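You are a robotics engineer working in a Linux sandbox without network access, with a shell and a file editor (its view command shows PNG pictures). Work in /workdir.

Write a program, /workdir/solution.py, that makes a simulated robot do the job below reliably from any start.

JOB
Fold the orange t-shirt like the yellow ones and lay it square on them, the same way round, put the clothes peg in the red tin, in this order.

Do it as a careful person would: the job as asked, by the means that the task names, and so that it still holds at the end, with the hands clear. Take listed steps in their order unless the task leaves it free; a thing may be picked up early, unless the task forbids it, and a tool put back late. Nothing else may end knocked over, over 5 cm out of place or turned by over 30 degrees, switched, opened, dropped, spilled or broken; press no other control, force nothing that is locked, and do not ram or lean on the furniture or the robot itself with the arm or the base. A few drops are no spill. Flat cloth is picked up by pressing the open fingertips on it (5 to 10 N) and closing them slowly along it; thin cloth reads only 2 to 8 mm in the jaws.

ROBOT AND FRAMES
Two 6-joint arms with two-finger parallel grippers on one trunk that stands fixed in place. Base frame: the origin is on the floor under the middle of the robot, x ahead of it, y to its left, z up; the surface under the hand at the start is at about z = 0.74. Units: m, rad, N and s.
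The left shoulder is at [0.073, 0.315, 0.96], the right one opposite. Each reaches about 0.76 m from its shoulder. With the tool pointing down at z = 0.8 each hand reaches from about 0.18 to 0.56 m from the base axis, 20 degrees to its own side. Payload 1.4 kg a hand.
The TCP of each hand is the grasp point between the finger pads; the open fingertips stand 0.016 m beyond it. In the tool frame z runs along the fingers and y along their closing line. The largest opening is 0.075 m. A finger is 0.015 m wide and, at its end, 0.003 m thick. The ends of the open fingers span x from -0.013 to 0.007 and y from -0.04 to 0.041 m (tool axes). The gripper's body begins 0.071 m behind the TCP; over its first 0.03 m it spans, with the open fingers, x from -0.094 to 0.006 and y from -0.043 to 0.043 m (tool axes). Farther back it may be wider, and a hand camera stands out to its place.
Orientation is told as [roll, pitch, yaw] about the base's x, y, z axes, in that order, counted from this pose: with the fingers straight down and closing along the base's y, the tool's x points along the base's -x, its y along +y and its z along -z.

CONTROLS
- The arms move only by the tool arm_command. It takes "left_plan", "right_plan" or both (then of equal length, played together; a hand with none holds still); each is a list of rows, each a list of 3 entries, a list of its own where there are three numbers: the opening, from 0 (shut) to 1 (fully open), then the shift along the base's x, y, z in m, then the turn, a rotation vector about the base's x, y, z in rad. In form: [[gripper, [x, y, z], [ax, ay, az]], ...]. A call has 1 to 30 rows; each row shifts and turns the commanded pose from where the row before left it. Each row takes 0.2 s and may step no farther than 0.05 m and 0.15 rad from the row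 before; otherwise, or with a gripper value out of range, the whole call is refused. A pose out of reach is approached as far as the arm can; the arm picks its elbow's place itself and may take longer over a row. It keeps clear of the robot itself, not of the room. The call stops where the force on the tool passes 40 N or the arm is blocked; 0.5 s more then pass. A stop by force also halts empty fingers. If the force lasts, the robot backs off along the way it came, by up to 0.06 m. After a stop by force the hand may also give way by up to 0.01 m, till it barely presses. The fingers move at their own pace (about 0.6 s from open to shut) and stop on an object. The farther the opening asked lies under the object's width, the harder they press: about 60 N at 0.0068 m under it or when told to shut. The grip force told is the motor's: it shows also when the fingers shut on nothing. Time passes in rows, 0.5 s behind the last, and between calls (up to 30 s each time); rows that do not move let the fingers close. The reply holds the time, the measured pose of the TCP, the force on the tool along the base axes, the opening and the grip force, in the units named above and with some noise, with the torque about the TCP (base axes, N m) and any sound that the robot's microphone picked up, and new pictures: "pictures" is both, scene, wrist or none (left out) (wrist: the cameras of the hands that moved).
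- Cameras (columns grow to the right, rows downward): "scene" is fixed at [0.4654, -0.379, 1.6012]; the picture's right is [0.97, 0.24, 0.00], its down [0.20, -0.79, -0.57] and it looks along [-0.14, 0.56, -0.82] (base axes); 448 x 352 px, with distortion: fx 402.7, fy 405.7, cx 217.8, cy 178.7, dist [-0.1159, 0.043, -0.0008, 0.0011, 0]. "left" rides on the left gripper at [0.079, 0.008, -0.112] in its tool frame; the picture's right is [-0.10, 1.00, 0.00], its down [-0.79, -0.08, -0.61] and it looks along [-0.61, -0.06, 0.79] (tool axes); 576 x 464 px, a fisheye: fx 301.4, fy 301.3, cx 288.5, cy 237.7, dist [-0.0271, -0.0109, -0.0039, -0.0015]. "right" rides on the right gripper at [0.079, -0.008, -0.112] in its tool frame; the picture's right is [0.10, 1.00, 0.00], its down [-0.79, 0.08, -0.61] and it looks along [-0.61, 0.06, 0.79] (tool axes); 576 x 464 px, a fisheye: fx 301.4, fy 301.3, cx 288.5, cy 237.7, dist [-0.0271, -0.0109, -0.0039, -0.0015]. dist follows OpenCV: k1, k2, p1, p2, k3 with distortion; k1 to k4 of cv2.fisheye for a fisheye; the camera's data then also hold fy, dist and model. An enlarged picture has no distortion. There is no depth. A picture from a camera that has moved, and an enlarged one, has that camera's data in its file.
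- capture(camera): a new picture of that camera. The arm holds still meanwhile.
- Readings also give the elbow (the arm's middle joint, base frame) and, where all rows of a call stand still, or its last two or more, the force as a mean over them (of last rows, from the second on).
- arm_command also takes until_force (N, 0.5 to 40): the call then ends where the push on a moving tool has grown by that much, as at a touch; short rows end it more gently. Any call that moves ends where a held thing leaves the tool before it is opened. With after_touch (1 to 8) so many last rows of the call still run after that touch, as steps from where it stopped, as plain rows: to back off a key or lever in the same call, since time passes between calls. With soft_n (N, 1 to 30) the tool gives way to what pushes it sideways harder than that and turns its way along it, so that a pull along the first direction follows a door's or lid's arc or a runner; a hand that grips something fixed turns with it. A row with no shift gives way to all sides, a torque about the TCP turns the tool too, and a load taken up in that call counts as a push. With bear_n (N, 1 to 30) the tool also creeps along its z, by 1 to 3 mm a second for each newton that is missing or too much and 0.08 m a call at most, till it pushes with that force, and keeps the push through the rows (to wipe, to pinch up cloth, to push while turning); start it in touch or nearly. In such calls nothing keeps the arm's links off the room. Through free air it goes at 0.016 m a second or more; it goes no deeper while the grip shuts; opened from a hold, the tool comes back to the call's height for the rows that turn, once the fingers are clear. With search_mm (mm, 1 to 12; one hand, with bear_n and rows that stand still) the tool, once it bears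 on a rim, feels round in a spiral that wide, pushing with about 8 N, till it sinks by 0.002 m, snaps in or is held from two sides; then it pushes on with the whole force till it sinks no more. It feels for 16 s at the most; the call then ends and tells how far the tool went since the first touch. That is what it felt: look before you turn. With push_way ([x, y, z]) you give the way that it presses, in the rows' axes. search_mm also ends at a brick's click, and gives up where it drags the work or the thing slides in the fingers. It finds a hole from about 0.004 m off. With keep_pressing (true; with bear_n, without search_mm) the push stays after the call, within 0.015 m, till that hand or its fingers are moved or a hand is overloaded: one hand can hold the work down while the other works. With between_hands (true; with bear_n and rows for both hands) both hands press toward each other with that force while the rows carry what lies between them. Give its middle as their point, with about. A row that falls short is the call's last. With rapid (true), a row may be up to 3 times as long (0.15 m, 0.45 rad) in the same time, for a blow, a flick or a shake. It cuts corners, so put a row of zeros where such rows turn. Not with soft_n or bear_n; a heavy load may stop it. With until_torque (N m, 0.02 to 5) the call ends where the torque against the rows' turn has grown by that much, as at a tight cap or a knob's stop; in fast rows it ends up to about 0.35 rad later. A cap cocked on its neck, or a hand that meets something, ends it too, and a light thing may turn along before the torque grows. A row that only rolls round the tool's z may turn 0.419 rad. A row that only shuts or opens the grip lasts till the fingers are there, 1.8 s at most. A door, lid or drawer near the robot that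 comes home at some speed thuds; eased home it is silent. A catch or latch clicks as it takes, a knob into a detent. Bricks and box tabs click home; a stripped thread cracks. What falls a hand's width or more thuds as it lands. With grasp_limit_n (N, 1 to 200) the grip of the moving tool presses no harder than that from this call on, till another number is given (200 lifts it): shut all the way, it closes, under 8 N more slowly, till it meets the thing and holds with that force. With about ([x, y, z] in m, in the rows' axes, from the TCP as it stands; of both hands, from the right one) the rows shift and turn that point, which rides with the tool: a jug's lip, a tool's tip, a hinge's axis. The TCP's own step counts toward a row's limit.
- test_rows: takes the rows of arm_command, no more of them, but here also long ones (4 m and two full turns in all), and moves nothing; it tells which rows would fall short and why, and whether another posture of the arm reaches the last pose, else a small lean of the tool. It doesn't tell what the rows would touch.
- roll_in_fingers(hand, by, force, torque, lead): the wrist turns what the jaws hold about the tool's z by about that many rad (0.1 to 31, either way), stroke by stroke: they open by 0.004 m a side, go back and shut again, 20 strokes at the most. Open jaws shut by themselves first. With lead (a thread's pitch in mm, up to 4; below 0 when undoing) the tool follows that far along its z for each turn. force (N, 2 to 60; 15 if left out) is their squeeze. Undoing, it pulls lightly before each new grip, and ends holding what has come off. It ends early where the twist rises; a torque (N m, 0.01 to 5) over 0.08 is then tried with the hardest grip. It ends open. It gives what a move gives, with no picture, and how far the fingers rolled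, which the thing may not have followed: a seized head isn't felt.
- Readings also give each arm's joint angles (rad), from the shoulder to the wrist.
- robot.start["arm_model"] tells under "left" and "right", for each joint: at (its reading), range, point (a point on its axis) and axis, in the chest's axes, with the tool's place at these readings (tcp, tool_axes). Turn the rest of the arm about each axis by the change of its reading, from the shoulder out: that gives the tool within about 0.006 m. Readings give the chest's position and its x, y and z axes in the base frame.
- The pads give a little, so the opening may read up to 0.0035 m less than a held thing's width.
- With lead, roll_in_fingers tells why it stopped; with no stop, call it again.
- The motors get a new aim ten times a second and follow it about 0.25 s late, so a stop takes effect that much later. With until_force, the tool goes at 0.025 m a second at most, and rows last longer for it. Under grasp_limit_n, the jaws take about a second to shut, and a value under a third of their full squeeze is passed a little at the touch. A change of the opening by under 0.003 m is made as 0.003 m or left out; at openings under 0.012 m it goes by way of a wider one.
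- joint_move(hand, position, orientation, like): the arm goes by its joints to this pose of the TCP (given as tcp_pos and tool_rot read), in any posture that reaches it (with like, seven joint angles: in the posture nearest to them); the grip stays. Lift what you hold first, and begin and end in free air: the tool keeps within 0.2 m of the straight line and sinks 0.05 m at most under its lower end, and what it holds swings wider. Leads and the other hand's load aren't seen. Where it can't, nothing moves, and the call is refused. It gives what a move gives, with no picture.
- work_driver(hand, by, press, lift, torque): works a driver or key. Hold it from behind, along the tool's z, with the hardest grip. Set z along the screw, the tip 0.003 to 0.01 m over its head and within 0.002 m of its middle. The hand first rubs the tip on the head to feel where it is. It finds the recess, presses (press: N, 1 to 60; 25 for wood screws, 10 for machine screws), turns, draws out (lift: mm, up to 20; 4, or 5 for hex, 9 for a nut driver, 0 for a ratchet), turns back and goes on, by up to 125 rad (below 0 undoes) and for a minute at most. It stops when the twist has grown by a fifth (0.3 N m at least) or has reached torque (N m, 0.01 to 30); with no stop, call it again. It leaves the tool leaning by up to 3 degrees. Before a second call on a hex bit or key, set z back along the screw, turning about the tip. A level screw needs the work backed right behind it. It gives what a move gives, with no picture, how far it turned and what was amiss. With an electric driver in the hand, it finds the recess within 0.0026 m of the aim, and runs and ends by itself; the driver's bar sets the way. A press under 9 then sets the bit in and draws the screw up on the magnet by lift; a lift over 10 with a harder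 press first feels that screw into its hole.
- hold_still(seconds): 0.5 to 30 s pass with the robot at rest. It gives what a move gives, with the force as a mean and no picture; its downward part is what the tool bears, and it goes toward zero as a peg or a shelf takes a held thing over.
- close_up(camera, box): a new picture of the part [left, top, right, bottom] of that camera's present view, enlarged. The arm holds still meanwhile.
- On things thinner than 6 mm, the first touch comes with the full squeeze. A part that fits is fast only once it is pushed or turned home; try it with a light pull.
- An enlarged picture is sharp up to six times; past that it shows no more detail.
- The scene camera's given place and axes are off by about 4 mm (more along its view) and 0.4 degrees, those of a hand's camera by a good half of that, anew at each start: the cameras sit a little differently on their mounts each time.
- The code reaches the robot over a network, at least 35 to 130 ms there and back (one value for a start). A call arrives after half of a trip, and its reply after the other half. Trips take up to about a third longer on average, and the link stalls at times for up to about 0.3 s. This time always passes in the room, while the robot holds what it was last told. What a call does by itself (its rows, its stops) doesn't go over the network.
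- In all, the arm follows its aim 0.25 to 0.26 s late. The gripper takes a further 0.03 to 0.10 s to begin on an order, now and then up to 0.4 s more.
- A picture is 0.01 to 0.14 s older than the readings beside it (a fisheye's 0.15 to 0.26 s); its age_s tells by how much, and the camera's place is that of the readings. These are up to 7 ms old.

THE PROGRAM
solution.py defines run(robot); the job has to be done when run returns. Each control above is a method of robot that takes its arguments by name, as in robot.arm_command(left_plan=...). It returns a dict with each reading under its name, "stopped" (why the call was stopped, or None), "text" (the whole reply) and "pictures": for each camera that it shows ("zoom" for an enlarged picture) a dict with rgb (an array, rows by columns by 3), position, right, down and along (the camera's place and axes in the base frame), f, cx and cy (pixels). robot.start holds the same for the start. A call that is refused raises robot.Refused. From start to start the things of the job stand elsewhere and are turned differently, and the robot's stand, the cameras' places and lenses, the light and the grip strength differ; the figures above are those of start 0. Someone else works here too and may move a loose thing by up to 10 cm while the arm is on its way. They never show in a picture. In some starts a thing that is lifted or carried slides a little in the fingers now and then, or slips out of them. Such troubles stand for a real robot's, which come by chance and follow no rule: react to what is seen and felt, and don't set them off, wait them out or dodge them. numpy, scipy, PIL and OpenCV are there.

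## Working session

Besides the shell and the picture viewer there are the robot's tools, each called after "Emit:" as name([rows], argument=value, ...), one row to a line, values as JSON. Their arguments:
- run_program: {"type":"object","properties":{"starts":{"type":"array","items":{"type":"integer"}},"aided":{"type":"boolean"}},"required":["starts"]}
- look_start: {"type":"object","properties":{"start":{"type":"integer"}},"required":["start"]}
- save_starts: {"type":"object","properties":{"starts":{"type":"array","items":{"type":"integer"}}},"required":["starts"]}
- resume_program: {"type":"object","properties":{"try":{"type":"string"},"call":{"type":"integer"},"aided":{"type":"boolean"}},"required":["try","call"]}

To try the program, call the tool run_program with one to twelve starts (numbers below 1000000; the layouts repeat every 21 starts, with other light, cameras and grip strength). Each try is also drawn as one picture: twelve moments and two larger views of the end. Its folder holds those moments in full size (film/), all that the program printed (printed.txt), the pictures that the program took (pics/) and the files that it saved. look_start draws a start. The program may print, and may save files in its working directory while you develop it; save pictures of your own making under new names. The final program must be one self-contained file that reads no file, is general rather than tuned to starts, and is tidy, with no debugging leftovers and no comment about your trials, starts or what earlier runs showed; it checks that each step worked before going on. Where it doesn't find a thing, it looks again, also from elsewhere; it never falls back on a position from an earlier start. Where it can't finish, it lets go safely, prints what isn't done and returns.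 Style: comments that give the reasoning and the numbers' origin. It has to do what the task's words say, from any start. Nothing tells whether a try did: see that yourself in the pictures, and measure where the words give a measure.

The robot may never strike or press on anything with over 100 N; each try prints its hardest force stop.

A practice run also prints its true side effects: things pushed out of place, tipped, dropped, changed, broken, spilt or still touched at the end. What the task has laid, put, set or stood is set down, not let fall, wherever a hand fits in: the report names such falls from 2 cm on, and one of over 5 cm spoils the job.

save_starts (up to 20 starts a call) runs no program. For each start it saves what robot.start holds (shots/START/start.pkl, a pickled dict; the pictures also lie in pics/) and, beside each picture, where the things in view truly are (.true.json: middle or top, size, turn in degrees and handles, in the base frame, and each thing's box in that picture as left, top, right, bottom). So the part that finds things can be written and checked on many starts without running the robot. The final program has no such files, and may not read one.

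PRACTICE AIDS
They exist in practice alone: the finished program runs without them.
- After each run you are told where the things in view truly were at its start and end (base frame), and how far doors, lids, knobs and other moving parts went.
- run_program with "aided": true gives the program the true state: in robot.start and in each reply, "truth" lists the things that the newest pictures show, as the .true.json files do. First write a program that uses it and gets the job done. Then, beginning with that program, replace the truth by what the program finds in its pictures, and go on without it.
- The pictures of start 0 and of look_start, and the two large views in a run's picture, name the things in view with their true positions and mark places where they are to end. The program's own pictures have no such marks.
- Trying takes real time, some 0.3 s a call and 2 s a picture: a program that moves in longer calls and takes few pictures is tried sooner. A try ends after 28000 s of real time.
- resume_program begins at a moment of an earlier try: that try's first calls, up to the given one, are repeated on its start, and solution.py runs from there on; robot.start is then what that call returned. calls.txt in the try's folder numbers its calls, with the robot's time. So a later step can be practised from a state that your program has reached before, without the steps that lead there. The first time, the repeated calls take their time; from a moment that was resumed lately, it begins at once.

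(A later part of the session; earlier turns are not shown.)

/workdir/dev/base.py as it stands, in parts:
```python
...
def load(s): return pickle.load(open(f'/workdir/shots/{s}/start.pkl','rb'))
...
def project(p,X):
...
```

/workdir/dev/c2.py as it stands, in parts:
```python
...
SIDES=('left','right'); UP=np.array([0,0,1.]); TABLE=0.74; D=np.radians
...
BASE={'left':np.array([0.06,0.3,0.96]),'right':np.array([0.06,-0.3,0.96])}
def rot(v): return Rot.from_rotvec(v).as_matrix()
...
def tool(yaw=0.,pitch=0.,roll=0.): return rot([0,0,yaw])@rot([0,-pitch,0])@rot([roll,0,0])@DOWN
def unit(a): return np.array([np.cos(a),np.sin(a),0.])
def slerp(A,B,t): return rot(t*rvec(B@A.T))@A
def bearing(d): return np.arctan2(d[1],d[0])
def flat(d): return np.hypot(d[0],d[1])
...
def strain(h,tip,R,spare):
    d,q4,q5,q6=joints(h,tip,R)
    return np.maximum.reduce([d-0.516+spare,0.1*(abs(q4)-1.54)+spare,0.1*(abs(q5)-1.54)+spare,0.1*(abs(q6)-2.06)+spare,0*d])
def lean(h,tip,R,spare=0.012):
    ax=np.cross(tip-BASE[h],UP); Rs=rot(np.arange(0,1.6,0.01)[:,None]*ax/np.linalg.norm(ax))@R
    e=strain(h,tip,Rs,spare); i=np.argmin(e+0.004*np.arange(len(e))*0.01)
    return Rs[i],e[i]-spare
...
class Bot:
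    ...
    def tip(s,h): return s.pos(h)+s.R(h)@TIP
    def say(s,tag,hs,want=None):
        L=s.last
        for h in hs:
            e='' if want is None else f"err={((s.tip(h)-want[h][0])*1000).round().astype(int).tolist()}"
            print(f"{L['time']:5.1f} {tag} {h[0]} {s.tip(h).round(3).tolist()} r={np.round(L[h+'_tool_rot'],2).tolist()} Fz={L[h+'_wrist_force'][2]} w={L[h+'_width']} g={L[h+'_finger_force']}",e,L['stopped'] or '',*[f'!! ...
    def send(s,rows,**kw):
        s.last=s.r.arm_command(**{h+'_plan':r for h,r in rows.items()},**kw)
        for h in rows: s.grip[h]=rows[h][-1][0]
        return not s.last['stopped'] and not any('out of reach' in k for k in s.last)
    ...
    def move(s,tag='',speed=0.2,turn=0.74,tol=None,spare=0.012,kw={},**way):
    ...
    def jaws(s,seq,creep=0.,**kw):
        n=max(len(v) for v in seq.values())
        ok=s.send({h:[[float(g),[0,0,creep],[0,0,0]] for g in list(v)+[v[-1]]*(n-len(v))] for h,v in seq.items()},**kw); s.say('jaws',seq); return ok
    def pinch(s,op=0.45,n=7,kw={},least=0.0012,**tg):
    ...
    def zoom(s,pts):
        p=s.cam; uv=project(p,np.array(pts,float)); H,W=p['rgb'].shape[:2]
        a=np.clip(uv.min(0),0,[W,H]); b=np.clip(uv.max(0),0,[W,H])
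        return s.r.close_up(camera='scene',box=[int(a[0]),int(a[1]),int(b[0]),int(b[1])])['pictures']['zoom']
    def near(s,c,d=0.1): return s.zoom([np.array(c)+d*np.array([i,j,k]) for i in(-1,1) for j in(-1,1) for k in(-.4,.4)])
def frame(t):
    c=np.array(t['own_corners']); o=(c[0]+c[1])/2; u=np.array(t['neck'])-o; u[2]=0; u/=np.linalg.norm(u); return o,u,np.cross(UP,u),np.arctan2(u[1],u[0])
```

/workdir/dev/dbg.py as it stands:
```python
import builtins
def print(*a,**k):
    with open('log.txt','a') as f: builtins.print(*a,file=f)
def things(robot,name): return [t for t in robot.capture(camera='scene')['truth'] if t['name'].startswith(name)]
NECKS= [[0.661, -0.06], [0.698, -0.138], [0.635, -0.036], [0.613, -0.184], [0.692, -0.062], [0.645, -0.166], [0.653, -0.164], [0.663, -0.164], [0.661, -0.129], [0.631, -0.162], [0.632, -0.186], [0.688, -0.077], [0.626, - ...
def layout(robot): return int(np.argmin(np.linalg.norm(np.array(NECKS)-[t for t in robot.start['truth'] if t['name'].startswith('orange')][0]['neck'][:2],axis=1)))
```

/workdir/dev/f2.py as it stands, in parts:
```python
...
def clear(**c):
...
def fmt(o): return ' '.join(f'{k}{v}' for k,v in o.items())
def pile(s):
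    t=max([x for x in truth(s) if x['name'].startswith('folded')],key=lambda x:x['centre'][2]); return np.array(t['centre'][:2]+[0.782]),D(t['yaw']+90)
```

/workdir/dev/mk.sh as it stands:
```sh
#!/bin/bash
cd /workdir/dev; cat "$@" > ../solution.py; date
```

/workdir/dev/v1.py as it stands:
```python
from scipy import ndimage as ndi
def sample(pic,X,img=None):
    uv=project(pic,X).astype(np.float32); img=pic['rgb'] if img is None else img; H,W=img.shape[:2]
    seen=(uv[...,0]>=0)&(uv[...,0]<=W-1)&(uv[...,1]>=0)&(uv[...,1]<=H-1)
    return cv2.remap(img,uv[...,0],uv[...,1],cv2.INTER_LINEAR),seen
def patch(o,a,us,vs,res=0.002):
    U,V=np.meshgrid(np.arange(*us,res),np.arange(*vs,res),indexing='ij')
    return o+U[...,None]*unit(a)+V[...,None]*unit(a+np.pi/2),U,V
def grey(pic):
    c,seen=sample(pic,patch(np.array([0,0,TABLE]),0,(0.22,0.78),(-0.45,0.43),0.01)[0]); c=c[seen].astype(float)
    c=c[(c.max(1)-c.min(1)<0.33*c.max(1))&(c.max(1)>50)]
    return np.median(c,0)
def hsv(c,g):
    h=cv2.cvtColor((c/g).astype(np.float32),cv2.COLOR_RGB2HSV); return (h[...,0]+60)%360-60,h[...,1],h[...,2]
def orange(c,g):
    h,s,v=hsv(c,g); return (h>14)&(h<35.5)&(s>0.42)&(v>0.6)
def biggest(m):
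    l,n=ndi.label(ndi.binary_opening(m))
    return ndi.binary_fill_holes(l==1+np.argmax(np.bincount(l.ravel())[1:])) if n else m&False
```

View /workdir/dev/o.png

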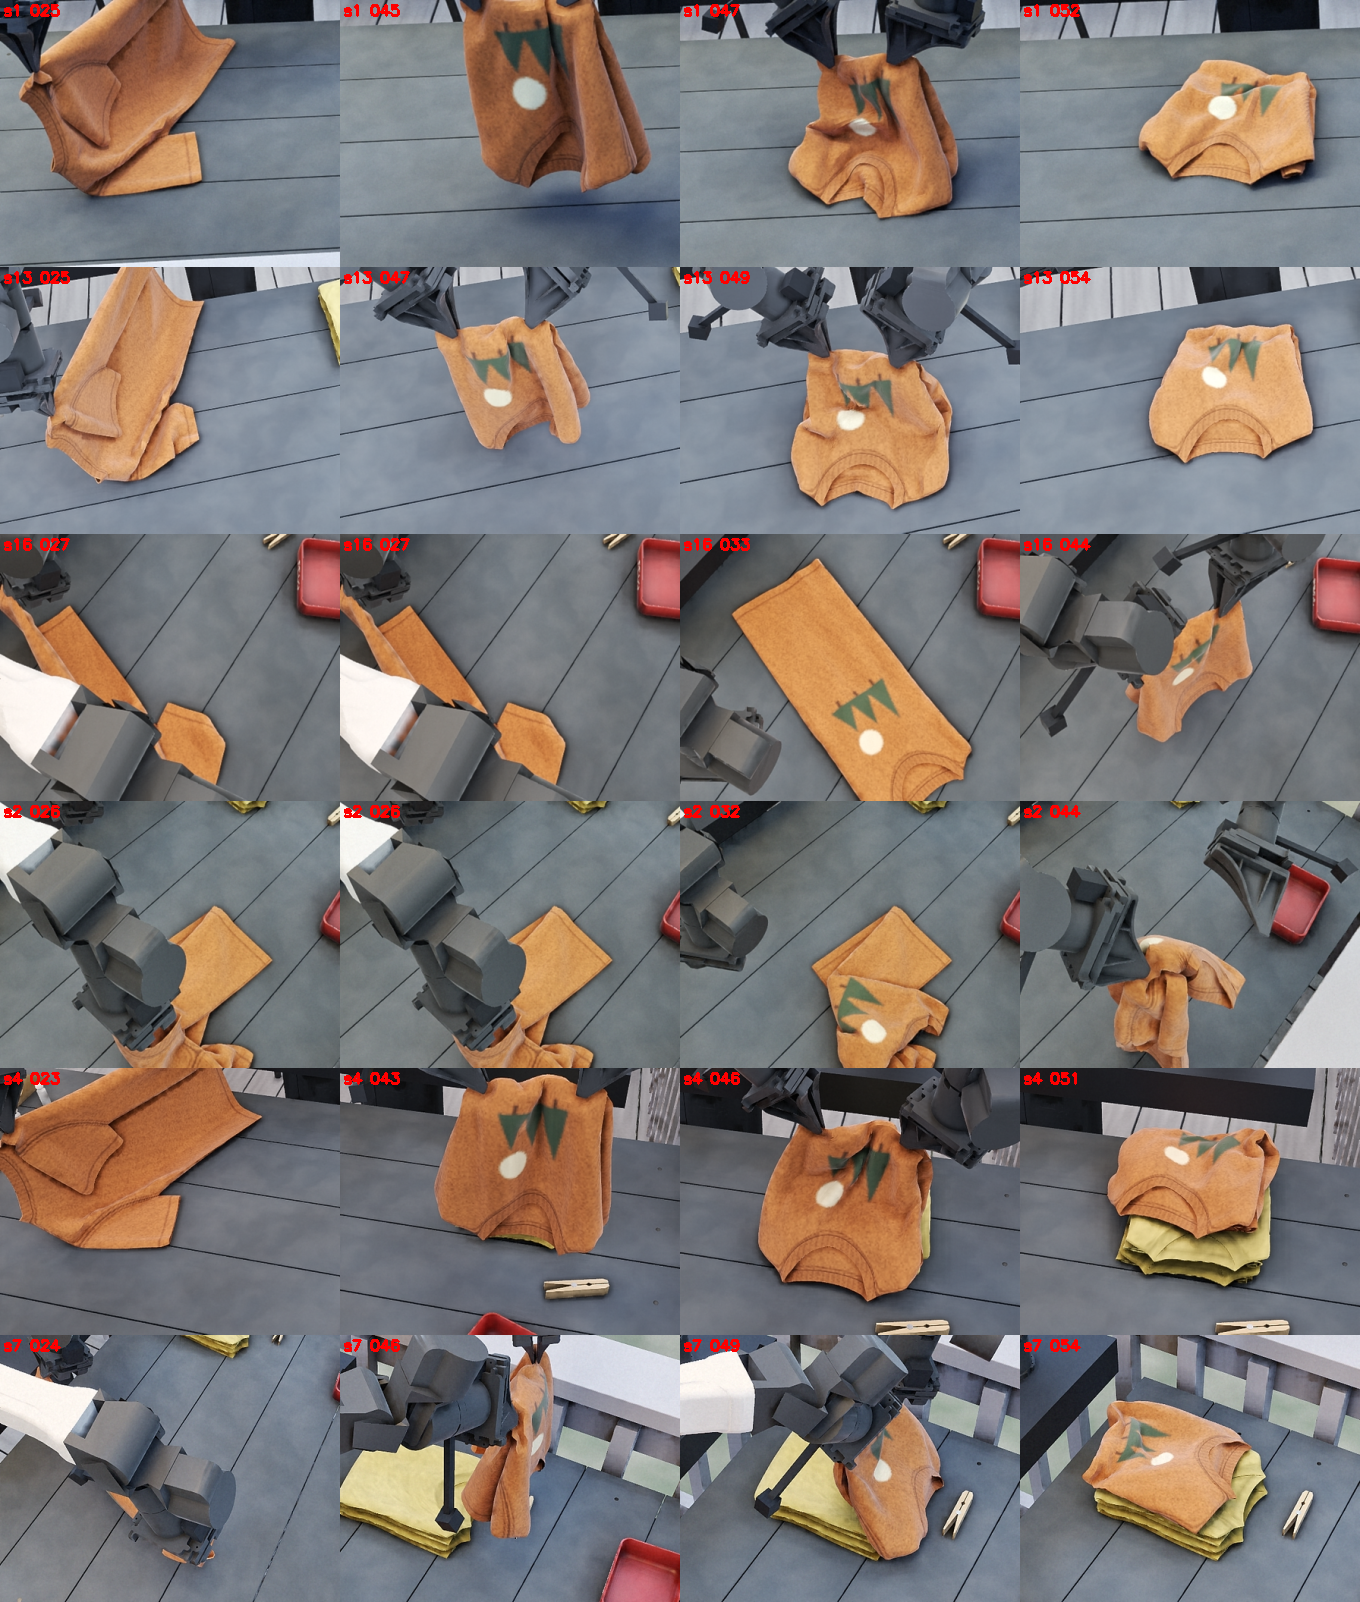

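```bash
cd /workdir/dev; cat > o5.py <<'E'
from f2 import *
for s in range(21):
    c,A=pile(s); u=unit(A); v=np.cross(UP,u)
    o=[]
    for uu in (0.085,0.06,0.03):
        P=c+uu*u-0.07*v+0.012*UP; Lp=c+uu*u+0.07*v+0.012*UP
        R=rot(u*0.7)@tool(A)
        R2,e=lean('right',P,R)
        o.append(f"{flat(P-BASE['right']):.3f} az{np.degrees(bearing(P-BASE['right'])):.0f} "+fmt(clear(left=(Lp,tool(A)),right=(P,R))))
    print(s,c[:2].round(2),round(np.degrees(A)),' | '.join(o))
E
python3 o5.py; sed -n 1,60p cmodel.py
```

```text
0 [0.3  0.36] 10 0.698 az61 l127 r131 a66 tl0 tr64 | 0.683 az62 l107 r109 a64 tl0 tr57 | 0.665 az65 l85 r85 a62 tl0 tr50
import numpy as np,pickle,os
# capsules in the tool frame: a(3), b(3), r, mirrored?, n
C0=[([-0.003,0.003,0.012],[0.0,0.035,-0.07],0.012,1,5),([-0.005,0.003,0.012],[-0.06,0.03,-0.07],0.012,1,5),
    ([-0.003,0.038,-0.08],[-0.085,0.038,-0.08],0.018,1,4),([-0.085,0.0,-0.085],[-0.005,0.0,-0.085],0.018,0,3),
    ([-0.044,0,-0.11],[-0.044,0,-0.166],0.04,0,3),([0.079,0,-0.12],[0.075,0,-0.125],0.025,0,2),([0.07,0,-0.125],[-0.01,0,-0.15],0.015,0,4)]
X0=np.r_[np.concatenate([np.r_[a,b,r] for a,b,r,_,_ in C0]),[0.045,0.03,0.045,0.04,0.045,0.05,0.0,0.0,0.0,0.02]]
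def spheres(x,h,p,R,P,A,g):
    loc=[];rad=[];op=[]
    for i,(_,_,_,mir,n) in enumerate(C0):
        a,b,r=x[7*i:7*i+3],x[7*i+3:7*i+6],x[7*i+6]; pts=a+(b-a)*np.linspace(0,1,n)[:,None]
        for s in ((1,-1) if mir else (1,)):
            loc.append(pts*[1,s,1]); rad+=[r]*n; op+=[s*mir*(0.0375 if i<2 else x[-1])]*n
    loc=np.concatenate(loc)[None]+g[:,None,None]*np.array(op)[None,:,None]*[0,1,0]
    S=[p[:,None]+np.einsum('nij,nsj->nsi',R,loc)]
    wr,wo,j4r,far,uar,basr,m,fo,uo,_=x[-10:]
    W=p+R@np.array([-0.044,0,-0.166]); sg=1 if h=='left' else -1
    def seg(a,b,n,r): S.append(a[:,None]+(b-a)[:,None]*np.linspace(0,1,n)[None,:,None]); rad.extend([r]*n)
    seg(W,P[:,4]+A[:,4]*wo*sg,3,wr); seg((P[:,3]+P[:,4])/2,P[:,3],2,j4r); nh=len(rad)
    def off(a,b,o): d=np.cross(b-a,A[:,2]); return o*d/np.linalg.norm(d,axis=1)[:,None]
    o=off(P[:,2],P[:,3],fo); seg(P[:,3]+o,P[:,2]+o,8,far); o=off(P[:,1],P[:,2],uo); seg(P[:,2]+o,P[:,1]+o,8,uar)
    B=P[:,0]*[1,1,0]; seg(B+[0,0,0.87],B+[0,0,0.96],3,basr)
    return np.concatenate(S,1),np.array(rad),nh
def boxd(a,lo,hi):
    e=np.maximum(np.array(lo)-a,a-np.array(hi)); return np.linalg.norm(np.maximum(e,0),axis=-1)+np.minimum(e.max(-1),0)
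def dists(x,cf,g):
    out={};S={}
    for h in cf:
        a,r,n=S[h]=spheres(x,h,*cf[h],g)
        dp=(boxd(a[:,:n],[-0.1,-0.436,0.794],[0.164,0.436,0.858])-r[:n]).min(1)
        ds=(np.linalg.norm(a[:,:n-2,None]-a[:,None,-5:],axis=3)-r[:n-2,None]-r[None,-5:]).min((1,2))
        out[h]=np.minimum(dp,ds)
    if len(cf)==2:
        a,r,_=S['left']; b=S['right'][0]
        d2=(a*a).sum(2)[:,:,None]+(b*b).sum(2)[:,None]-2*a@b.transpose(0,2,1)
        out['arms']=(np.sqrt(np.maximum(d2,0))-r[:,None]-r[None]).min((1,2))-x[-4]
    return out,S
if __name__=='__main__':
    from scipy.optimize import least_squares
    data=pickle.load(open('cdata.pkl','rb'))
    cf={h:[np.array([d[3][h][i] for d in data]) for i in range(4)] for h in('left','right')}
    g=np.array([d[1] for d in data]); lab=np.array([d[2] for d in data]); isl=np.array([d[4]=='left' for d in data])
    def res(x):
        o,_=dists(x,cf,g); db=np.where(isl,o['left'],o['right']); da=o['arms']
        return np.r_[np.where(lab==0,np.minimum(0,np.minimum(da,db)),np.where(lab==1,db,da)),0.15*(x-X0)]
    x=X0
    for fs in (0.02,0.004):
        s=least_squares(res,x,loss='soft_l1',f_scale=fs,max_nfev=30,x_scale=0.01); x=s.x
    print(x[:-10].reshape(-1,7).round(3),x[-10:].round(3)); np.save('cpar.npy',x)
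    r=s.fun[:len(data)]
    for k in 'ABCD':
        rr=np.array([a for a,d in zip(r,data) if d[0]==k and (d[2] or a)]); print(k,len(rr),np.percentile(rr*1000,[0,5,25,50,75,95,100]).round(1))/workdir/dev/f2.py:18: RuntimeWarning: invalid value encountered in arccos
  o['t'+h[0]]=int(np.degrees(np.arccos(-cf[h][1][0][2,2])))
Traceback (most recent call last):
  File "/workdir/dev/o5.py", line 9, in <module>
    o.append(f"{flat(P-BASE['right']):.3f} az{np.degrees(bearing(P-BASE['right'])):.0f} "+fmt(clear(left=(Lp,tool(A)),right=(P,R))))
                                                                                              ~~~~~^^^^^^^^^^^^^^^^^^^^^^^^^^^^^^^
  File "/workdir/dev/f2.py", line 18, in clear
    o['t'+h[0]]=int(np.degrees(np.arccos(-cf[h][1][0][2,2])))
                ~~~^^^^^^^^^^^^^^^^^^^^^^^^^^^^^^^^^^^^^^^^^^
ValueError: cannot convert float NaN to integer
```

```bash
cd /workdir/dev; sed -i 's/np.arccos(-cf\[h\]\[1\]\[0\]\[2,2\])/np.arccos(np.clip(-cf[h][1][0][2,2],-1,1))/' f2.py; sed -i 's/(0.085,0.06,0.03)/(0.085,0.05)/' o5.py; python3 o5.py
```

```text
0 [0.3  0.36] 10 0.698 az61 l127 r131 a66 tl0 tr64 | 0.677 az63 l99 r101 a63 tl0 tr55
1 [0.34 0.34] -16 0.649 az58 l188 r119 a61 tl0 tr40 | 0.641 az61 l157 r88 a61 tl0 tr40
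2 [0.28 0.35] 1 0.661 az62 l119 r99 a61 tl0 tr46 | 0.645 az65 l92 r75 a61 tl0 tr40
3 [0.29 0.28] 11 0.621 az58 l116 r134 a61 tl0 tr44 | 0.597 az60 l90 r109 a61 tl0 tr40
4 [0.34 0.31] 2 0.653 az56 l164 r149 a61 tl0 tr47 | 0.633 az59 l132 r124 a61 tl0 tr41
5 [0.29 0.31] -5 0.611 az60 l127 r95 a61 tl0 tr40 | 0.597 az63 l99 r63 a61 tl0 tr40
6 [0.3  0.28] 8 0.624 az57 l130 r140 a61 tl0 tr44 | 0.602 az60 l101 r113 a61 tl0 tr40
7 [0.36 0.29] 6 0.659 az54 l178 r174 a63 tl0 tr52 | 0.636 az56 l146 r147 a61 tl0 tr46
8 [0.35 0.29] -2 0.638 az55 l178 r156 a61 tl0 tr43 | 0.619 az57 l146 r127 a61 tl0 tr40
9 [0.3  0.32] 7 0.653 az59 l130 r130 a62 tl0 tr49 | 0.632 az61 l101 r105 a61 tl0 tr42
10 [0.29 0.29] -6 0.600 az59 l132 r97 a61 tl0 tr40 | 0.586 az62 l103 r65 a61 tl0 tr40
11 [0.31 0.31] -3 0.629 az58 l149 r126 a61 tl0 tr40 | 0.613 az61 l119 r93 a61 tl0 tr40
12 [0.28 0.3 ] 1 0.612 az59 l120 r109 a61 tl0 tr40 | 0.594 az62 l92 r77 a61 tl0 tr40
13 [0.36 0.28] 5 0.650 az53 l186 r181 a63 tl0 tr50 | 0.627 az55 l154 r155 a61 tl0 tr44
14 [0.28 0.32] 11 0.645 az61 l105 r116 a62 tl0 tr48 | 0.623 az63 l81 r92 a61 tl0 tr41
15 [0.3  0.37] 3 0.684 az62 l129 r110 a63 tl0 tr54 | 0.667 az64 l100 r82 a61 tl0 tr47
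16 [0.28 0.43] 2 0.728 az65 l124 r86 a68 tl0 tr71 | 0.713 az68 l95 r55 a64 tl0 tr60
17 [0.34 0.3 ] -11 0.626 az56 l182 r131 a61 tl0 tr40 | 0.613 az59 l150 r98 a61 tl0 tr40
18 [0.29 0.32] 6 0.648 az60 l121 r120 a61 tl0 tr46 | 0.629 az63 l94 r96 a61 tl0 tr40
19 [0.34 0.32] -4 0.652 az57 l170 r139 a61 tl0 tr43 | 0.636 az60 l139 r111 a61 tl0 tr40
20 [0.29 0.4 ] 12 0.728 az63 l117 r128 a74 tl0 tr82 | 0.707 az65 l90 r90 a67 tl0 tr66
```

```bash
cd /workdir/dev; cat > o6.py <<'E'
from f2 import *
import sys
for al,S in ((-115,(0.235,-0.24)),(-100,(0.24,-0.27))):
    a=D(al); u=unit(a); v=np.cross(UP,u); S=np.array([*S,TABLE]); H=S-0.39*u; O=H-0.02*u
    P=lambda uu,w,z=0:O+uu*u+w*v+z*UP
    print('alpha',al,'H',H.round(3))
    def c(tag,l,r): print(' ',tag,l[0].round(2),r[0].round(2),fmt(clear(left=l,right=r)))
    c('lay0',(P(0.02,0.25,0.29),tool(a+0.3)),(P(0.41,0.33,0.36),tool(a+0.5)))
    c('lay1',(P(0.02,0,0.01),tool(a+0.3)),(P(0.41,0,0.01),tool(a+0.6)))
    c('op2a',(P(0.015,0.245),tool(a+1.57)),(P(0.335,0.325),tool(a+1.57)))
    c('op2a',(P(0.015,0.245),tool(a+1.57)),(P(0.335,0.325),tool(a+0.3)))
    c('op2b',(P(0.015,0.13),tool(a+1.57)),(P(0.335,0.05),tool(a+0.3)))
    for yl,yr in((0,0),(0,180),(90,90),(45,45),(0,90),(45,90)):
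        c(f'op3a {yl} {yr}',(P(0.42,0.022),tool(a+D(yl))),(P(0.42,0.167),tool(a+D(yr))))
        c(f'op3m {yl} {yr}',(P(0.22,0.022,0.18),tool(a+D(yl))),(P(0.22,0.167,0.18),tool(a+D(yr))))
        c(f'op3b {yl} {yr}',(P(0.01,0.022,0.02),tool(a+D(yl))),(P(0.01,0.167,0.02),tool(a+D(yr))))
E
python3 o6.py
cat > o7.py <<'E'
from base import *
ims=[]
for s in list(range(23)):
    p=load(s)['pictures']['scene']; X,Y=np.meshgrid(np.arange(0.2,0.71,0.1),np.arange(-0.6,0.3,0.01),indexing='ij')
    uv=project(p,np.stack([X,Y,0*X+0.74],-1)); ok=(uv[...,0]>0)&(uv[...,0]<447)&(uv[...,1]>0)&(uv[...,1]<351)
    print(s,np.round(p['position'],2),[round(Y[i][ok[i]].min(),2) if ok[i].any() else None for i in range(6)])
E
python3 o7.py | sed 's/np.float64//g'
```

```text
alpha -115 H [0.4   0.113 0.74 ]
  lay0 [0.63 0.01 1.03] [ 0.53 -0.38  1.1 ] l408 r323 a207 tl48 tr29
  lay1 [0.4  0.11 0.75] [ 0.24 -0.24  0.75] l164 r5 a175 tl0 tr0
  op2a [0.62 0.01 0.74] [ 0.56 -0.31  0.74] l312 r291 a200 tl34 tr4
  op2a [0.62 0.01 0.74] [ 0.56 -0.31  0.74] l312 r325 a162 tl34 tr0
  op2b [0.52 0.06 0.74] [ 0.31 -0.19  0.74] l243 r54 a228 tl8 tr18
  op3a 0 0 [ 0.25 -0.26  0.74] [ 0.38 -0.32  0.74] l-15 r121 a15 tl22 tr0
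  op3m 0 0 [ 0.34 -0.08  0.92] [ 0.47 -0.14  0.92] l135 r236 a15 tl4 tr0 Xr25
  op3b 0 0 [0.42 0.11 0.76] [0.56 0.05 0.76] l163 r295 a10 tl0 tr0 Xr52
  op3a 0 180 [ 0.25 -0.26  0.74] [ 0.38 -0.32  0.74] l-15 r156 a15 tl22 tr0
  op3m 0 180 [ 0.34 -0.08  0.92] [ 0.47 -0.14  0.92] l135 r266 a10 tl4 tr2
  op3b 0 180 [0.42 0.11 0.76] [0.56 0.05 0.76] l163 r280 a-18 tl0 tr27
  op3a 90 90 [ 0.25 -0.26  0.74] [ 0.38 -0.32  0.74] l-25 r122 a16 tl21 tr0
  op3m 90 90 [ 0.34 -0.08  0.92] [ 0.47 -0.14  0.92] l158 r256 a4 tl6 tr2
  op3b 90 90 [0.42 0.11 0.76] [0.56 0.05 0.76] l165 r253 a-4 tl0 tr24
  op3a 45 45 [ 0.25 -0.26  0.74] [ 0.38 -0.32  0.74] l14 r154 a17 tl24 tr0
  op3m 45 45 [ 0.34 -0.08  0.92] [ 0.47 -0.14  0.92] l145 r270 a0 tl7 tr0
  op3b 45 45 [0.42 0.11 0.76] [0.56 0.05 0.76] l196 r305 a-3 tl0 tr17
  op3a 0 90 [ 0.25 -0.26  0.74] [ 0.38 -0.32  0.74] l-15 r122 a15 tl22 tr0
  op3m 0 90 [ 0.34 -0.08  0.92] [ 0.47 -0.14  0.92] l135 r256 a34 tl4 tr2
  op3b 0 90 [0.42 0.11 0.76] [0.56 0.05 0.76] l163 r253 a12 tl0 tr24
  op3a 45 90 [ 0.25 -0.26  0.74] [ 0.38 -0.32  0.74] l14 r122 a36 tl24 tr0
  op3m 45 90 [ 0.34 -0.08  0.92] [ 0.47 -0.14  0.92] l145 r256 a11 tl7 tr2
  op3b 45 90 [0.42 0.11 0.76] [0.56 0.05 0.76] l196 r253 a-4 tl0 tr24
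alpha -100 H [0.308 0.114 0.74 ]
  lay0 [0.55 0.07 1.03] [ 0.56 -0.33  1.1 ] l338 r339 a194 tl32 tr34
  lay1 [0.31 0.11 0.75] [ 0.24 -0.27  0.75] l77 r14 a175 tl0 tr0
  op2a [0.55 0.08 0.74] [ 0.57 -0.25  0.74] l257 r288 a196 tl12 tr7
  op2a [0.55 0.08 0.74] [ 0.57 -0.25  0.74] l257 r343 a169 tl12 tr0
  op2b [0.44 0.1  0.74] [ 0.3  -0.2   0.74] l169 r72 a190 tl0 tr0
  op3a 0 0 [ 0.26 -0.28  0.74] [ 0.4  -0.31  0.74] l9 r163 a34 tl29 tr0
  op3m 0 0 [ 0.29 -0.09  0.92] [ 0.44 -0.11  0.92] l114 r229 a14 tl4 tr0 Xr6
  op3b 0 0 [0.33 0.12 0.76] [0.47 0.09 0.76] l92 r234 a10 tl0 tr0 Xr40
  op3a 0 180 [ 0.26 -0.28  0.74] [ 0.4  -0.31  0.74] l9 r173 a31 tl29 tr0
  op3m 0 180 [ 0.29 -0.09  0.92] [ 0.44 -0.11  0.92] l114 r243 a-8 tl4 tr0
  op3b 0 180 [0.33 0.12 0.76] [0.47 0.09 0.76] l92 r223 a-12 tl0 tr19
  op3a 90 90 [ 0.26 -0.28  0.74] [ 0.4  -0.31  0.74] l-26 r135 a22 tl26 tr0
  op3m 90 90 [ 0.29 -0.09  0.92] [ 0.44 -0.11  0.92] l129 r236 a-3 tl4 tr0
  op3b 90 90 [0.33 0.12 0.76] [0.47 0.09 0.76] l71 r179 a-12 tl0 tr17
  op3a 45 45 [ 0.26 -0.28  0.74] [ 0.4  -0.31  0.74] l4 r163 a22 tl30 tr0
  op3m 45 45 [ 0.29 -0.09  0.92] [ 0.44 -0.11  0.92] l112 r245 a2 tl5 tr0
  op3b 45 45 [0.33 0.12 0.76] [0.47 0.09 0.76] l94 r219 a4 tl0 tr10
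  op3a 0 90 [ 0.26 -0.28  0.74] [ 0.4  -0.31  0.74] l9 r135 a22 tl29 tr0
  op3m 0 90 [ 0.29 -0.09  0.92] [ 0.44 -0.11  0.92] l114 r236 a9 tl4 tr0
  op3b 0 90 [0.33 0.12 0.76] [0.47 0.09 0.76] l92 r179 a17 tl0 tr17
  op3a 45 90 [ 0.26 -0.28  0.74] [ 0.4  -0.31  0.74] l4 r135 a32 tl30 tr0
  op3m 45 90 [ 0.29 -0.09  0.92] [ 0.44 -0.11  0.92] l112 r236 a6 tl5 tr0
  op3b 45 90 [0.33 0.12 0.76] [0.47 0.09 0.76] l94 r179 a0 tl0 tr17
0 [ 0.47 -0.38  1.6 ] [(-0.26), (-0.24), (-0.21), (-0.18), (-0.16), (-0.14)]
1 [1.54 0.1  1.59] [(-0.6), (-0.58), (-0.55), (-0.51), (-0.48), (-0.44)]
2 [ 0.79 -0.37  1.58] [(-0.51), (-0.52), (-0.42), (-0.32), (-0.23), (-0.14)]
3 [0.99 0.44 1.53] [(-0.6), (-0.6), (-0.6), (-0.6), (-0.5), (-0.39)]
4 [1.13 0.38 1.48] [(-0.6), (-0.6), (-0.56), (-0.48), (-0.4), (-0.33)]
5 [ 0.82 -0.41  1.51] [(-0.49), (-0.54), (-0.5), (-0.39), (-0.29), (-0.19)]
6 [0.78 0.63 1.58] [(-0.6), (-0.6), (-0.6), (-0.6), (-0.6), (-0.6)]
7 [ 0.71 -0.4   1.6 ] [(-0.53), (-0.47), (-0.4), (-0.34), (-0.28), (-0.23)]
8 [ 1.13 -0.1   1.48] [(-0.4), (-0.39), (-0.39), (-0.38), (-0.38), (-0.2)]
9 [ 0.46 -0.39  1.62] [(-0.35), (-0.33), (-0.3), (-0.28), (-0.26), (-0.24)]
10 [ 0.97 -0.04  1.58] [(-0.47), (-0.46), (-0.45), (-0.44), (-0.43), (-0.07)]
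11 [ 1.19 -0.11  1.34] [(-0.39), (-0.37), (-0.36), (-0.35), (-0.34), (-0.26)]
12 [ 0.9  -0.2   1.59] [(-0.49), (-0.51), (-0.52), (-0.51), (-0.3), (-0.11)]
13 [1.08 0.   1.62] [(-0.43), (-0.42), (-0.41), (-0.4), (-0.39), (-0.39)]
14 [ 0.88 -0.4   1.47] [(-0.43), (-0.48), (-0.46), (-0.36), (-0.27), (-0.18)]
15 [ 0.96 -0.2   1.61] [(-0.45), (-0.47), (-0.49), (-0.51), (-0.36), (-0.17)]
16 [ 0.61 -0.3   1.63] [(-0.45), (-0.38), (-0.31), (-0.24), (-0.17), (-0.1)]
17 [0.9  1.06 1.8 ] [(-0.6), (-0.6), (-0.6), (-0.6), (-0.6), (-0.6)]
18 [ 1.01 -0.26  1.45] [(-0.4), (-0.41), (-0.43), (-0.42), (-0.26), (-0.11)]
19 [0.59 0.79 1.53] [(-0.6), (-0.6), (-0.6), (-0.6), (-0.6), (-0.6)]
20 [ 0.46 -0.33  1.66] [(-0.25), (-0.23), (-0.2), (-0.18), (-0.15), (-0.13)]
21 [ 1.04 -0.6   1.62] [(-0.52), (-0.56), (-0.53), (-0.43), (-0.33), (-0.23)]
22 [ 1.06 -0.08  1.58] [(-0.44), (-0.44), (-0.43), (-0.43), (-0.42), (-0.25)]
```

```bash
cd /workdir/dev; cat > o8.py <<'E'
from f2 import *
from scipy.optimize import differential_evolution as de
a=D(-100); u=unit(a); v=np.cross(UP,u); S=np.array([0.25,-0.29,TABLE]); O=S-0.41*u
P=lambda uu,w,z=0:O+uu*u+w*v+z*UP
def c(tag,l,r): print(' ',tag,l[0].round(2),r[0].round(2),fmt(clear(left=l,right=r)))
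for yl,pl,rl,yr,pr,rr in((10,30,0,0,0,0),(20,35,0,0,-20,0),(20,35,0,0,-30,0),(20,35,0,90,0,0),(20,35,0,90,-20,0)):
    c(f'a {yl,pl,rl,yr,pr,rr}',(P(0.42,0.022),tool(a+D(yl),D(pl),D(rl))),(P(0.42,0.167),tool(a+D(yr),D(pr),D(rr))))
for yl,pl,rl,yr,pr,rr in((10,30,0,30,-20,0),(10,35,10,30,-20,0),(10,35,-10,30,-20,0),(10,35,0,90,0,-20),(10,35,0,90,0,20)):
    c(f'm {yl,pl,rl,yr,pr,rr}',(P(0.22,0.022,0.18),tool(a+D(yl),D(pl),D(rl))),(P(0.22,0.167,0.18),tool(a+D(yr),D(pr),D(rr))))
    c(f'b {yl,pl,rl,yr,pr,rr}',(P(0.01,0.022,0.02),tool(a+D(yl),D(pl),D(rl))),(P(0.01,0.167,0.02),tool(a+D(yr),D(pr),D(rr))))
print(tool(0,0,0.3)[:,2])
for y0 in(-0.03,):
  for x,z in((0.25,0),(0.24,0.2),(0.5,0.02),(0.65,0.02)):
    for yw,ro in((0,0),(0,15),(30,0),(90,0)):
        c(f'x {yw} {ro}',(np.array([x,y0+0.072,TABLE+z]),rot([D(-ro-(yw==90)*25),0,0])@tool(D(-yw))),(np.array([x,y0-0.072,TABLE+z]),rot([D(ro+(yw==90)*25),0,0])@tool(D(yw))))
E
python3 o8.py
```

```text
  a (10, 30, 0, 0, 0, 0) [ 0.27 -0.3   0.74] [ 0.41 -0.33  0.74] l38 r173 a24 tl37 tr0
  a (20, 35, 0, 0, -20, 0) [ 0.27 -0.3   0.74] [ 0.41 -0.33  0.74] l33 r175 a27 tl36 tr20
  a (20, 35, 0, 0, -30, 0) [ 0.27 -0.3   0.74] [ 0.41 -0.33  0.74] l33 r177 a35 tl36 tr29
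  a (20, 35, 0, 90, 0, 0) [ 0.27 -0.3   0.74] [ 0.41 -0.33  0.74] l33 r145 a13 tl36 tr0
  a (20, 35, 0, 90, -20, 0) [ 0.27 -0.3   0.74] [ 0.41 -0.33  0.74] l33 r199 a28 tl36 tr20
  m (10, 30, 0, 30, -20, 0) [ 0.3  -0.11  0.92] [ 0.45 -0.13  0.92] l118 r254 a39 tl29 tr20
  b (10, 30, 0, 30, -20, 0) [0.34 0.1  0.76] [0.48 0.07 0.76] l111 r262 a30 tl29 tr20
  m (10, 35, 10, 30, -20, 0) [ 0.3  -0.11  0.92] [ 0.45 -0.13  0.92] l116 r254 a57 tl36 tr20
  b (10, 35, 10, 30, -20, 0) [0.34 0.1  0.76] [0.48 0.07 0.76] l100 r262 a58 tl36 tr20
  m (10, 35, -10, 30, -20, 0) [ 0.3  -0.11  0.92] [ 0.45 -0.13  0.92] l120 r254 a31 tl36 tr20
  b (10, 35, -10, 30, -20, 0) [0.34 0.1  0.76] [0.48 0.07 0.76] l123 r262 a-4 tl36 tr20
  m (10, 35, 0, 90, 0, -20) [ 0.3  -0.11  0.92] [ 0.45 -0.13  0.92] l118 r235 a23 tl34 tr16
  b (10, 35, 0, 90, 0, -20) [0.34 0.1  0.76] [0.48 0.07 0.76] l111 r177 a19 tl34 tr19
  m (10, 35, 0, 90, 0, 20) [ 0.3  -0.11  0.92] [ 0.45 -0.13  0.92] l118 r220 a14 tl34 tr20
  b (10, 35, 0, 90, 0, 20) [0.34 0.1  0.76] [0.48 0.07 0.76] l111 r206 a14 tl34 tr21
[ 0.          0.29552021 -0.95533649]
  x 0 0 [0.25 0.04 0.74] [ 0.25 -0.1   0.74] l0 r0 a-23 tl0 tr0
  x 0 15 [0.25 0.04 0.74] [ 0.25 -0.1   0.74] l3 r-8 a47 tl15 tr15
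  x 30 0 [0.25 0.04 0.74] [ 0.25 -0.1   0.74] l0 r9 a-15 tl0 tr0
  x 90 0 [0.25 0.04 0.74] [ 0.25 -0.1   0.74] l20 r20 a-8 tl24 tr24
  x 0 0 [0.24 0.04 0.94] [ 0.24 -0.1   0.94] l104 r104 a-26 tl0 tr0
  x 0 15 [0.24 0.04 0.94] [ 0.24 -0.1   0.94] l96 r96 a47 tl15 tr15
  x 30 0 [0.24 0.04 0.94] [ 0.24 -0.1   0.94] l94 r94 a-16 tl0 tr0
  x 90 0 [0.24 0.04 0.94] [ 0.24 -0.1   0.94] l85 r85 a-8 tl24 tr24
  x 0 0 [0.5  0.04 0.76] [ 0.5  -0.1   0.76] l221 r233 a13 tl5 tr0
  x 0 15 [0.5  0.04 0.76] [ 0.5  -0.1   0.76] l232 r232 a47 tl15 tr15
  x 30 0 [0.5  0.04 0.76] [ 0.5  -0.1   0.76] l230 r245 a-2 tl6 tr0
  x 90 0 [0.5  0.04 0.76] [ 0.5  -0.1   0.76] l270 r270 a-8 tl24 tr24
  x 0 0 [0.65 0.04 0.76] [ 0.65 -0.1   0.76] l324 r327 a38 tl36 tr32
  x 0 15 [0.65 0.04 0.76] [ 0.65 -0.1   0.76] l331 r334 a74 tl41 tr36
  x 30 0 [0.65 0.04 0.76] [ 0.65 -0.1   0.76] l338 r341 a1 tl37 tr32
  x 90 0 [0.65 0.04 0.76] [ 0.65 -0.1   0.76] l374 r388 a15 tl39 tr35
```

```bash
cd /workdir/dev; cat > s2.py <<'E'
def stand(h,P,yaw,spare=0.02):
    az=bearing(P-BASE[h]); best=None
    for k in np.arange(0,1.01,0.1):
        y=yaw+k*((az-yaw+np.pi)%(2*np.pi)-np.pi)
        for p in np.arange(0,1.3,0.03):
            if strain(h,P,tool(y,p),spare)<=0:
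                c=p+0.5*abs(y-yaw)
                if best is None or c<best[0]: best=(c,tool(y,p))
                break
    return best[1] if best else tool(az,1.2)
def both(b,tag,ls,**k): return b.move(tag,left=[l[0] for l in ls],right=[l[1] for l in ls],**k)
PARK={'left':(np.array([0.3,0.36,0.95]),tool(0)),'right':(np.array([0.22,-0.52,0.93]),tool(-0.9))}
def park(b,hs=SIDES,d=0*UP):
    b.move('park',speed=0.22,**{h:[(b.tip(h)+0.04*UP+d,b.R(h)),(np.r_[(b.tip(h)+d)[:2],0.88],b.R(h)),PARK[h]] for h in hs})
def op1(b,robot):
    o,u,v,a=frame([t for t in robot.start['truth'] if t['name'].startswith('orange')][0])
    Ph=o+0.02*u+0.0945*v; Ps=o+0.415*u+0.0945*v; B=BASE['right']
    d=0
    while flat(Ps-d*u-B)>0.62 and (Ph-d*u)[0]>0.21: d+=0.005
    b.grip['left']=0.4; b.grip['right']=0.4
    b.move('clear',speed=0.24,left=[(np.array([0.3,0.25,0.95]),tool(0)),(Ph+0.06*UP,tool(a,-0.3))],right=[(np.array([0.38,-0.2,0.93]),tool(0,0.3)),(np.array([0.52,-0.28,0.87]),tool(0,0.6))])
    b.pinch(op=0.4,left=(Ph,tool(a,-0.3)))
    b.move('pull',speed=0.1,left=(Ph-d*u+0.02*UP,tool(a-0.3,-0.3,-0.6)))
    t=things(robot,'orange')[0]
    c=np.array(t['own_corners']); v2=c[3]-c[2]; v2[2]=0; v2/=np.linalg.norm(v2); u2=np.cross(v2,UP); a2=bearing(u2)
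    Ps=np.array(t['neck'])-0.024*u2+0.0945*v2; az=bearing(Ps-B)
    b.pinch(op=0.4,right=(Ps,tool(az,D(35))))
    at=D(-100); u=unit(at); v=np.cross(UP,u); O=np.array([0.25,-0.29,TABLE])-0.41*u; L=0.388
    P0=b.tip('left'); d=b.tip('right')-P0; a0=bearing(d); print('L0',np.linalg.norm(d)); M0=P0+d/2; M0[2]=TABLE
    def line(M,ang,k,dz=0.):
        e=unit(ang)*np.sqrt(L*L-dz*dz)/2+dz/2*UP
        return (M-e,tool(ang+0.3*k,-0.2*(1-k),-0.6*(1-k))),(M+e,tool(ang+0.3+0.3*k,D(35)*(1-k)))
    Me=O+0.215*u; M1=Me+0.35*v
    both(b,'lift',[line(M0+0.09*UP+[0,0.02,0],a0-0.08,0)]+[line(M0+(M1-M0)*k*k+(0.1+0.245*min(1,k*1.6))*UP,a0+(at+0.15-a0)*k,k,0.06*k) for k in (0.2,0.4,0.6,0.8,1)],speed=0.15)
    Z=[O+i*u+j*v for i in(-0.04,0.47) for j in(-0.03,0.38)]
    both(b,'lay',[line(Me+0.23*v+0.25*UP,at+0.1,1,0.04),line(Me+0.1*v+0.125*UP,at+0.03,1,0.02),line(Me+0.012*UP,at,1)],speed=0.1,tol=0.01)
    S={h:b.tip(h) for h in SIDES}
    b.jaws({h:[0.35] for h in SIDES})
    park(b,d=-0.01*v); b.zoom(Z)
    u=S['right']-S['left']; u[2]=0; u/=np.linalg.norm(u); O=S['left']-0.02*u; O[2]=TABLE
    return O,bearing(u),Z
def op2(b,robot,O,a,Z):
    u=unit(a); v=np.cross(UP,u); c=np.array(things(robot,'orange')[0]['own_corners']); print('corners',[[round((p-O)@u,3),round((p-O)@v,3)] for p in c])
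    Pl=c[1]+0.02*u-0.016*v; Pr=c[2]-0.008*u-0.022*v; Pl[2]=Pr[2]=TABLE
    Rs={'left':stand('left',Pl,a+1.2),'right':stand('right',Pr,a+1.2)}
    b.grip={h:0.4 for h in SIDES}
    both(b,'go',[((Pl+0.1*UP,Rs['left']),(Pr+0.1*UP,Rs['right']))],speed=0.22)
    at=b.pinch(op=0.4,left=(Pl,Rs['left']),right=(Pr,Rs['right']))
    way={}
    for h,P,top in (('left',Pl,0.05),('right',Pr,0.085)):
        w=(P-O)@v; w1=0.385-w
        way[h]=[(P+(w1-w)*(1-np.cos(t))/2*v+(0.018+(top-0.018)*np.sin(t))*UP,rot(u*0.4*t/np.pi)@Rs[h]) for t in np.pi*np.array([.35,.5,.65,.8,1])]
    b.move('fold',speed=0.1,tol=0.008,**way)
    b.jaws({h:[0.35] for h in SIDES})
    park(b,d=-0.01*v); b.zoom(Z)
    t=things(robot,'orange')[0]; print('corners',[[round((p-O)@u,3),round((p-O)@v,3)] for p in np.array(t['own_corners']+[t['neck']])],t['top_z'])
def slide(b,start,pivot,to,ang,n=5,op=0.):
    for h in start: b.grip[h]=op
    b.move('above',speed=0.22,**{h:[(P+0.1*UP,R),(P+0.03*UP,R)] for h,(P,R) in start.items()})
    press=dict(bear_n=n,push_way=[0,0,-1]); b.jaws({h:[op]*6 for h in start},**press)
    way={h:[(pivot+(to-pivot)*k+rot(UP*ang*k)@(b.tip(h)-pivot),rot(UP*ang*k)@b.R(h)) for k in np.linspace(0,1,7)[1:]] for h in start}
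    b.move('slide',speed=0.1,turn=0.6,kw=press,**way)
def outline(b,G,C,a,r=0.2,z=0.012):
    pic=b.near(C,r); X,U,V=patch(C+z*UP,a,(-r,r),(-r,r)); c,seen=sample(pic,X); m=biggest(orange(c,G)&seen)
    P=np.stack([U[m],V[m]],1); ts=np.arange(-0.5,0.5,0.01)
    def ext(t): q=P@np.array([[np.cos(t),-np.sin(t)],[np.sin(t),np.cos(t)]]); return np.percentile(q,[1,99],axis=0)
    t=ts[np.argmin([np.prod(np.diff(ext(t),axis=0)) for t in ts])]; e=ext(t); u=unit(a+t); v=np.cross(UP,u); size=(e[1]-e[0])/0.98
    C=C+e[:,0].mean()*u+e[:,1].mean()*v; print('outline',C.round(3).tolist(),round(np.degrees(a+t)),size.round(3).tolist(),'fill',round(m.sum()*4e-6/np.prod(size),3))
    return C,a+t,size
E
cat > e9.py <<'E'
def run(robot):
    b=Bot(robot); lay=layout(robot); G=grey(b.cam)
    spin,roll,gop={1:(1,20,.7),4:(0,20,.7),13:(1,50,.8),8:(0,50,.8),3:(1,35,1),11:(0,35,1)}[lay]; roll=D(roll)
    t=max([t for t in robot.start['truth'] if t['name'].startswith('folded')],key=lambda t:t['centre'][2])
    O,a,Z=op1(b,robot); op2(b,robot,O,a,Z); u=unit(a); v=np.cross(UP,u)
    C,a,size=outline(b,G,O+0.22*u+0.095*v,a,0.27); u=unit(a); v=np.cross(UP,u)
    if spin:
        C2=np.array([0.47,-0.05,TABLE])
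        slide(b,{'left':(C-0.13*u,tool(a+1.57)),'right':(C+0.13*u,tool(0.9))},C,C2,-np.pi-a)
        park(b); C,a,size=outline(b,G,C2,-np.pi,0.27); u=unit(a); v=np.cross(UP,u)
    n=np.array(things(robot,'orange')[0]['neck']); un=(n-C)@u; w=size[1]/2-0.026
    Pn,Pf=C+(un-0.018)*u-w*v,C+(un-0.018)*u+w*v
    if spin:
        R0={'left':rot([-0.2,0,0])@tool(a+np.pi),'right':rot([0.2,0,0])@tool(a+np.pi)}; R1={'left':rot([-0.3,0,0])@tool(a+np.pi),'right':rot([0.3,0,0])@tool(a+np.pi)}
    else:
        R0={'left':tool(a+D(10),D(35)),'right':tool(a,D(-25))}; R1={'left':tool(a+D(10),D(35),D(10)),'right':tool(a+D(30),D(-20))}
    b.grip={h:0.6 for h in SIDES}
    both(b,'go',[((Pn+0.1*UP,R0['left']),(Pf+0.1*UP,R0['right']))],speed=0.22)
    b.pinch(op=0.6,left=(Pn,R0['left']),right=(Pf,R0['right']))
    hem=-size[0]/2; M=(Pn+Pf)/2; span=un-0.018-(hem+0.02)
    def pair(k,z): return (M-span*k*u-w*v+z*UP,slerp(R0['left'],R1['left'],min(1,2*k))),(M-span*k*u+w*v+z*UP,slerp(R0['right'],R1['right'],min(1,2*k)))
    both(b,'fold',[pair(0.07,0.08),pair(0.25,0.14),pair(0.5,0.16)],speed=0.12); b.near(C,0.22)
    both(b,'fold',[pair(0.75,0.13),pair(0.93,0.07),pair(1,0.028)],speed=0.1,tol=0.008)
    b.jaws({h:[0.35] for h in SIDES}); park(b,d=-0.01*u)
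    C,a,size=outline(b,G,C+(hem+0.11)*u,a+np.pi); print(things(robot,'orange'))
    C2=np.array([0.39,-0.04,TABLE])
    if spin: slide(b,{'left':(C,stand('left',C,a))},C,C2,-a,op=1)
    else: slide(b,{'left':(C,stand('left',C,0.1))},C,C2,-a,op=1)
    park(b,['left']); C,a,size=outline(b,G,C2,0); u=unit(a); v=np.cross(UP,u)
    Lg=size[0]-0.055; M=C+(Lg-size[0]/2)*u; half=0.0375*gop
    w=size[1]/2+0.008-half*np.cos(roll); z=half*np.sin(roll)
    def pair(P,a,w,rl,rr,k=0):
        u=unit(a); v=np.cross(UP,u); return (P+w*v,rot(v*k)@rot(-u*rl)@tool(a)),(P-w*v,rot(v*k)@rot(u*rr)@tool(a))
    b.grip={h:gop for h in SIDES}
    both(b,'go',[pair(M+0.12*UP,a,w+0.01,roll,roll),pair(M+(z+0.03)*UP,a,w+0.01,roll,roll)],speed=0.2)
    both(b,'near',[pair(M+(z+0.01)*UP,a,w+0.005,roll,roll)],speed=0.1,tol=0.006)
    press=dict(bear_n=4,push_way=[0,0,-1]); b.jaws({h:[gop]*5 for h in SIDES},**press)
    b.send({h:[[gop,(-sg*v*0.005).tolist(),[0,0,0]]]*5 for h,sg in zip(SIDES,(1,-1))},**press); b.say('in',SIDES); b.near(M,0.13)
    b.jaws({h:list(np.linspace(gop,0,8)[1:])+[0,0] for h in SIDES},creep=-0.002*np.sin(roll),**press); b.near(M,0.13)
    M=(b.tip('left')+b.tip('right'))/2; w=flat(b.tip('left')-b.tip('right'))/2+0.003; print('w',w)
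    r1=max(roll,0.3)
    both(b,'lift',[pair(M+0.06*UP-0.01*u,a,w,r1,r1),pair(M+0.16*UP-0.08*u,a,w,r1,r1,0.2),pair(M+0.23*UP-0.1*u,a,w,r1,r1,0.4)],speed=0.1); b.near(M+0.1*UP-0.1*u,0.14)
    A=D(t['yaw']+90); U=unit(A); N=np.array(t['centre'][:2]+[0.782])-0.112*U
    both(b,'carry',[pair(N+0.03*U+(Lg+0.06)*UP,A,w,0.2,0.8,0.4)],speed=0.15,tol=0.012); b.near(N+0.05*U+0.1*UP,0.14)
    both(b,'lay',[pair(N+0.03*U+(Lg+0.01)*UP,A,w,0.2,0.8,0.4),pair(N+0.55*Lg*U+0.75*Lg*UP,A,w,0.15,0.8,0.3),pair(N+0.88*Lg*U+0.4*Lg*UP,A,w,0.1,0.8,0.1),pair(N+Lg*U+0.025*UP,A,w,0,0.8)],speed=0.08,tol=0.01)
    Z=[N+i*U+j*np.cross(UP,U)+k*UP for i in (-0.04,0.27) for j in (-0.13,0.13) for k in (-0.04,0.06)]; b.zoom(Z)
    b.jaws({h:[0.4] for h in SIDES}); V=np.cross(UP,U)
    b.move('off',speed=0.1,left=[(b.tip('left')+0.02*V+0.01*UP,b.R('left')),(b.tip('left')+0.02*V+0.07*UP,b.R('left'))],right=[(b.tip('right')-0.035*V+0.01*UP,b.R('right')),(b.tip('right')-0.06*V+0.06*UP,b.R('right'))])
    b.move('up',left=(np.array([0.27,0.45,0.99]),tool(0)),right=(np.array([0.28,-0.3,0.93]),tool(0.3)))
    b.zoom(Z); print('N',N.round(3).tolist(),A); print(things(robot,'orange'))
E
./mk.sh c2.py dbg.py v1.py s2.py e9.py; cat fake.py | head -40; python3 -c "
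from c2 import *
print((rot(unit(0)*0.5)@tool(0))[:,2], (rot(np.array([0,1,0])*0.4)@tool(0))[:,2], (rot(unit(D(-100))*0.4)@tool(0))[:,2])"
```

```text
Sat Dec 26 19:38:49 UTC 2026
from base import *
import core, cmodel
from core import *
CP=np.load('/workdir/dev/cpar.npy')
def mk(s):
    class R: start=load(s)
    return Bot2(R)
def conf(b,h,tip,R,lean=True):
    k=b.kin[h]; q=np.array([0,0.5,1.4,1.2,1.57,0]); p0,R0=k.fk(q)
    for t in (0.33,0.66): q,e=k.ik(p0+(tip-p0)*t,slerp(R0,R,t),q)
    if lean: R,q,e=b.lean(h,tip,R,q)
    else: q,e=k.ik(tip-R@TIP,R,q); e=e if e>5e-4 else 0
    return k.fk(q,True),q,e
def clear(**c):
    o,S=cmodel.dists(CP,{h:[np.array(a)[None] for a in c[h]] for h in c},np.zeros(1)); return {k:round(float(v[0]),3) for k,v in o.items()}
def tilt(R): return round(float(np.degrees(np.arccos(-R[2,2]))))
[ 0.          0.47942554 -0.87758256] [-0.38941834  0.         -0.92106099] [ 0.3835022  -0.06762179 -0.92106099]
```

```bash
cd /workdir/dev; sed -i 's/rot(v\*k)@rot(-u\*rl)/rot(-v*k)@rot(-u*rl)/; s/rot(v\*k)@rot(u\*rr)/rot(-v*k)@rot(u*rr)/' e9.py; ./mk.sh c2.py dbg.py v1.py s2.py e9.py; python3 -c "import ast;ast.parse(open('/workdir/solution.py').read())"
```

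```text
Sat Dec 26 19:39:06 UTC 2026
```

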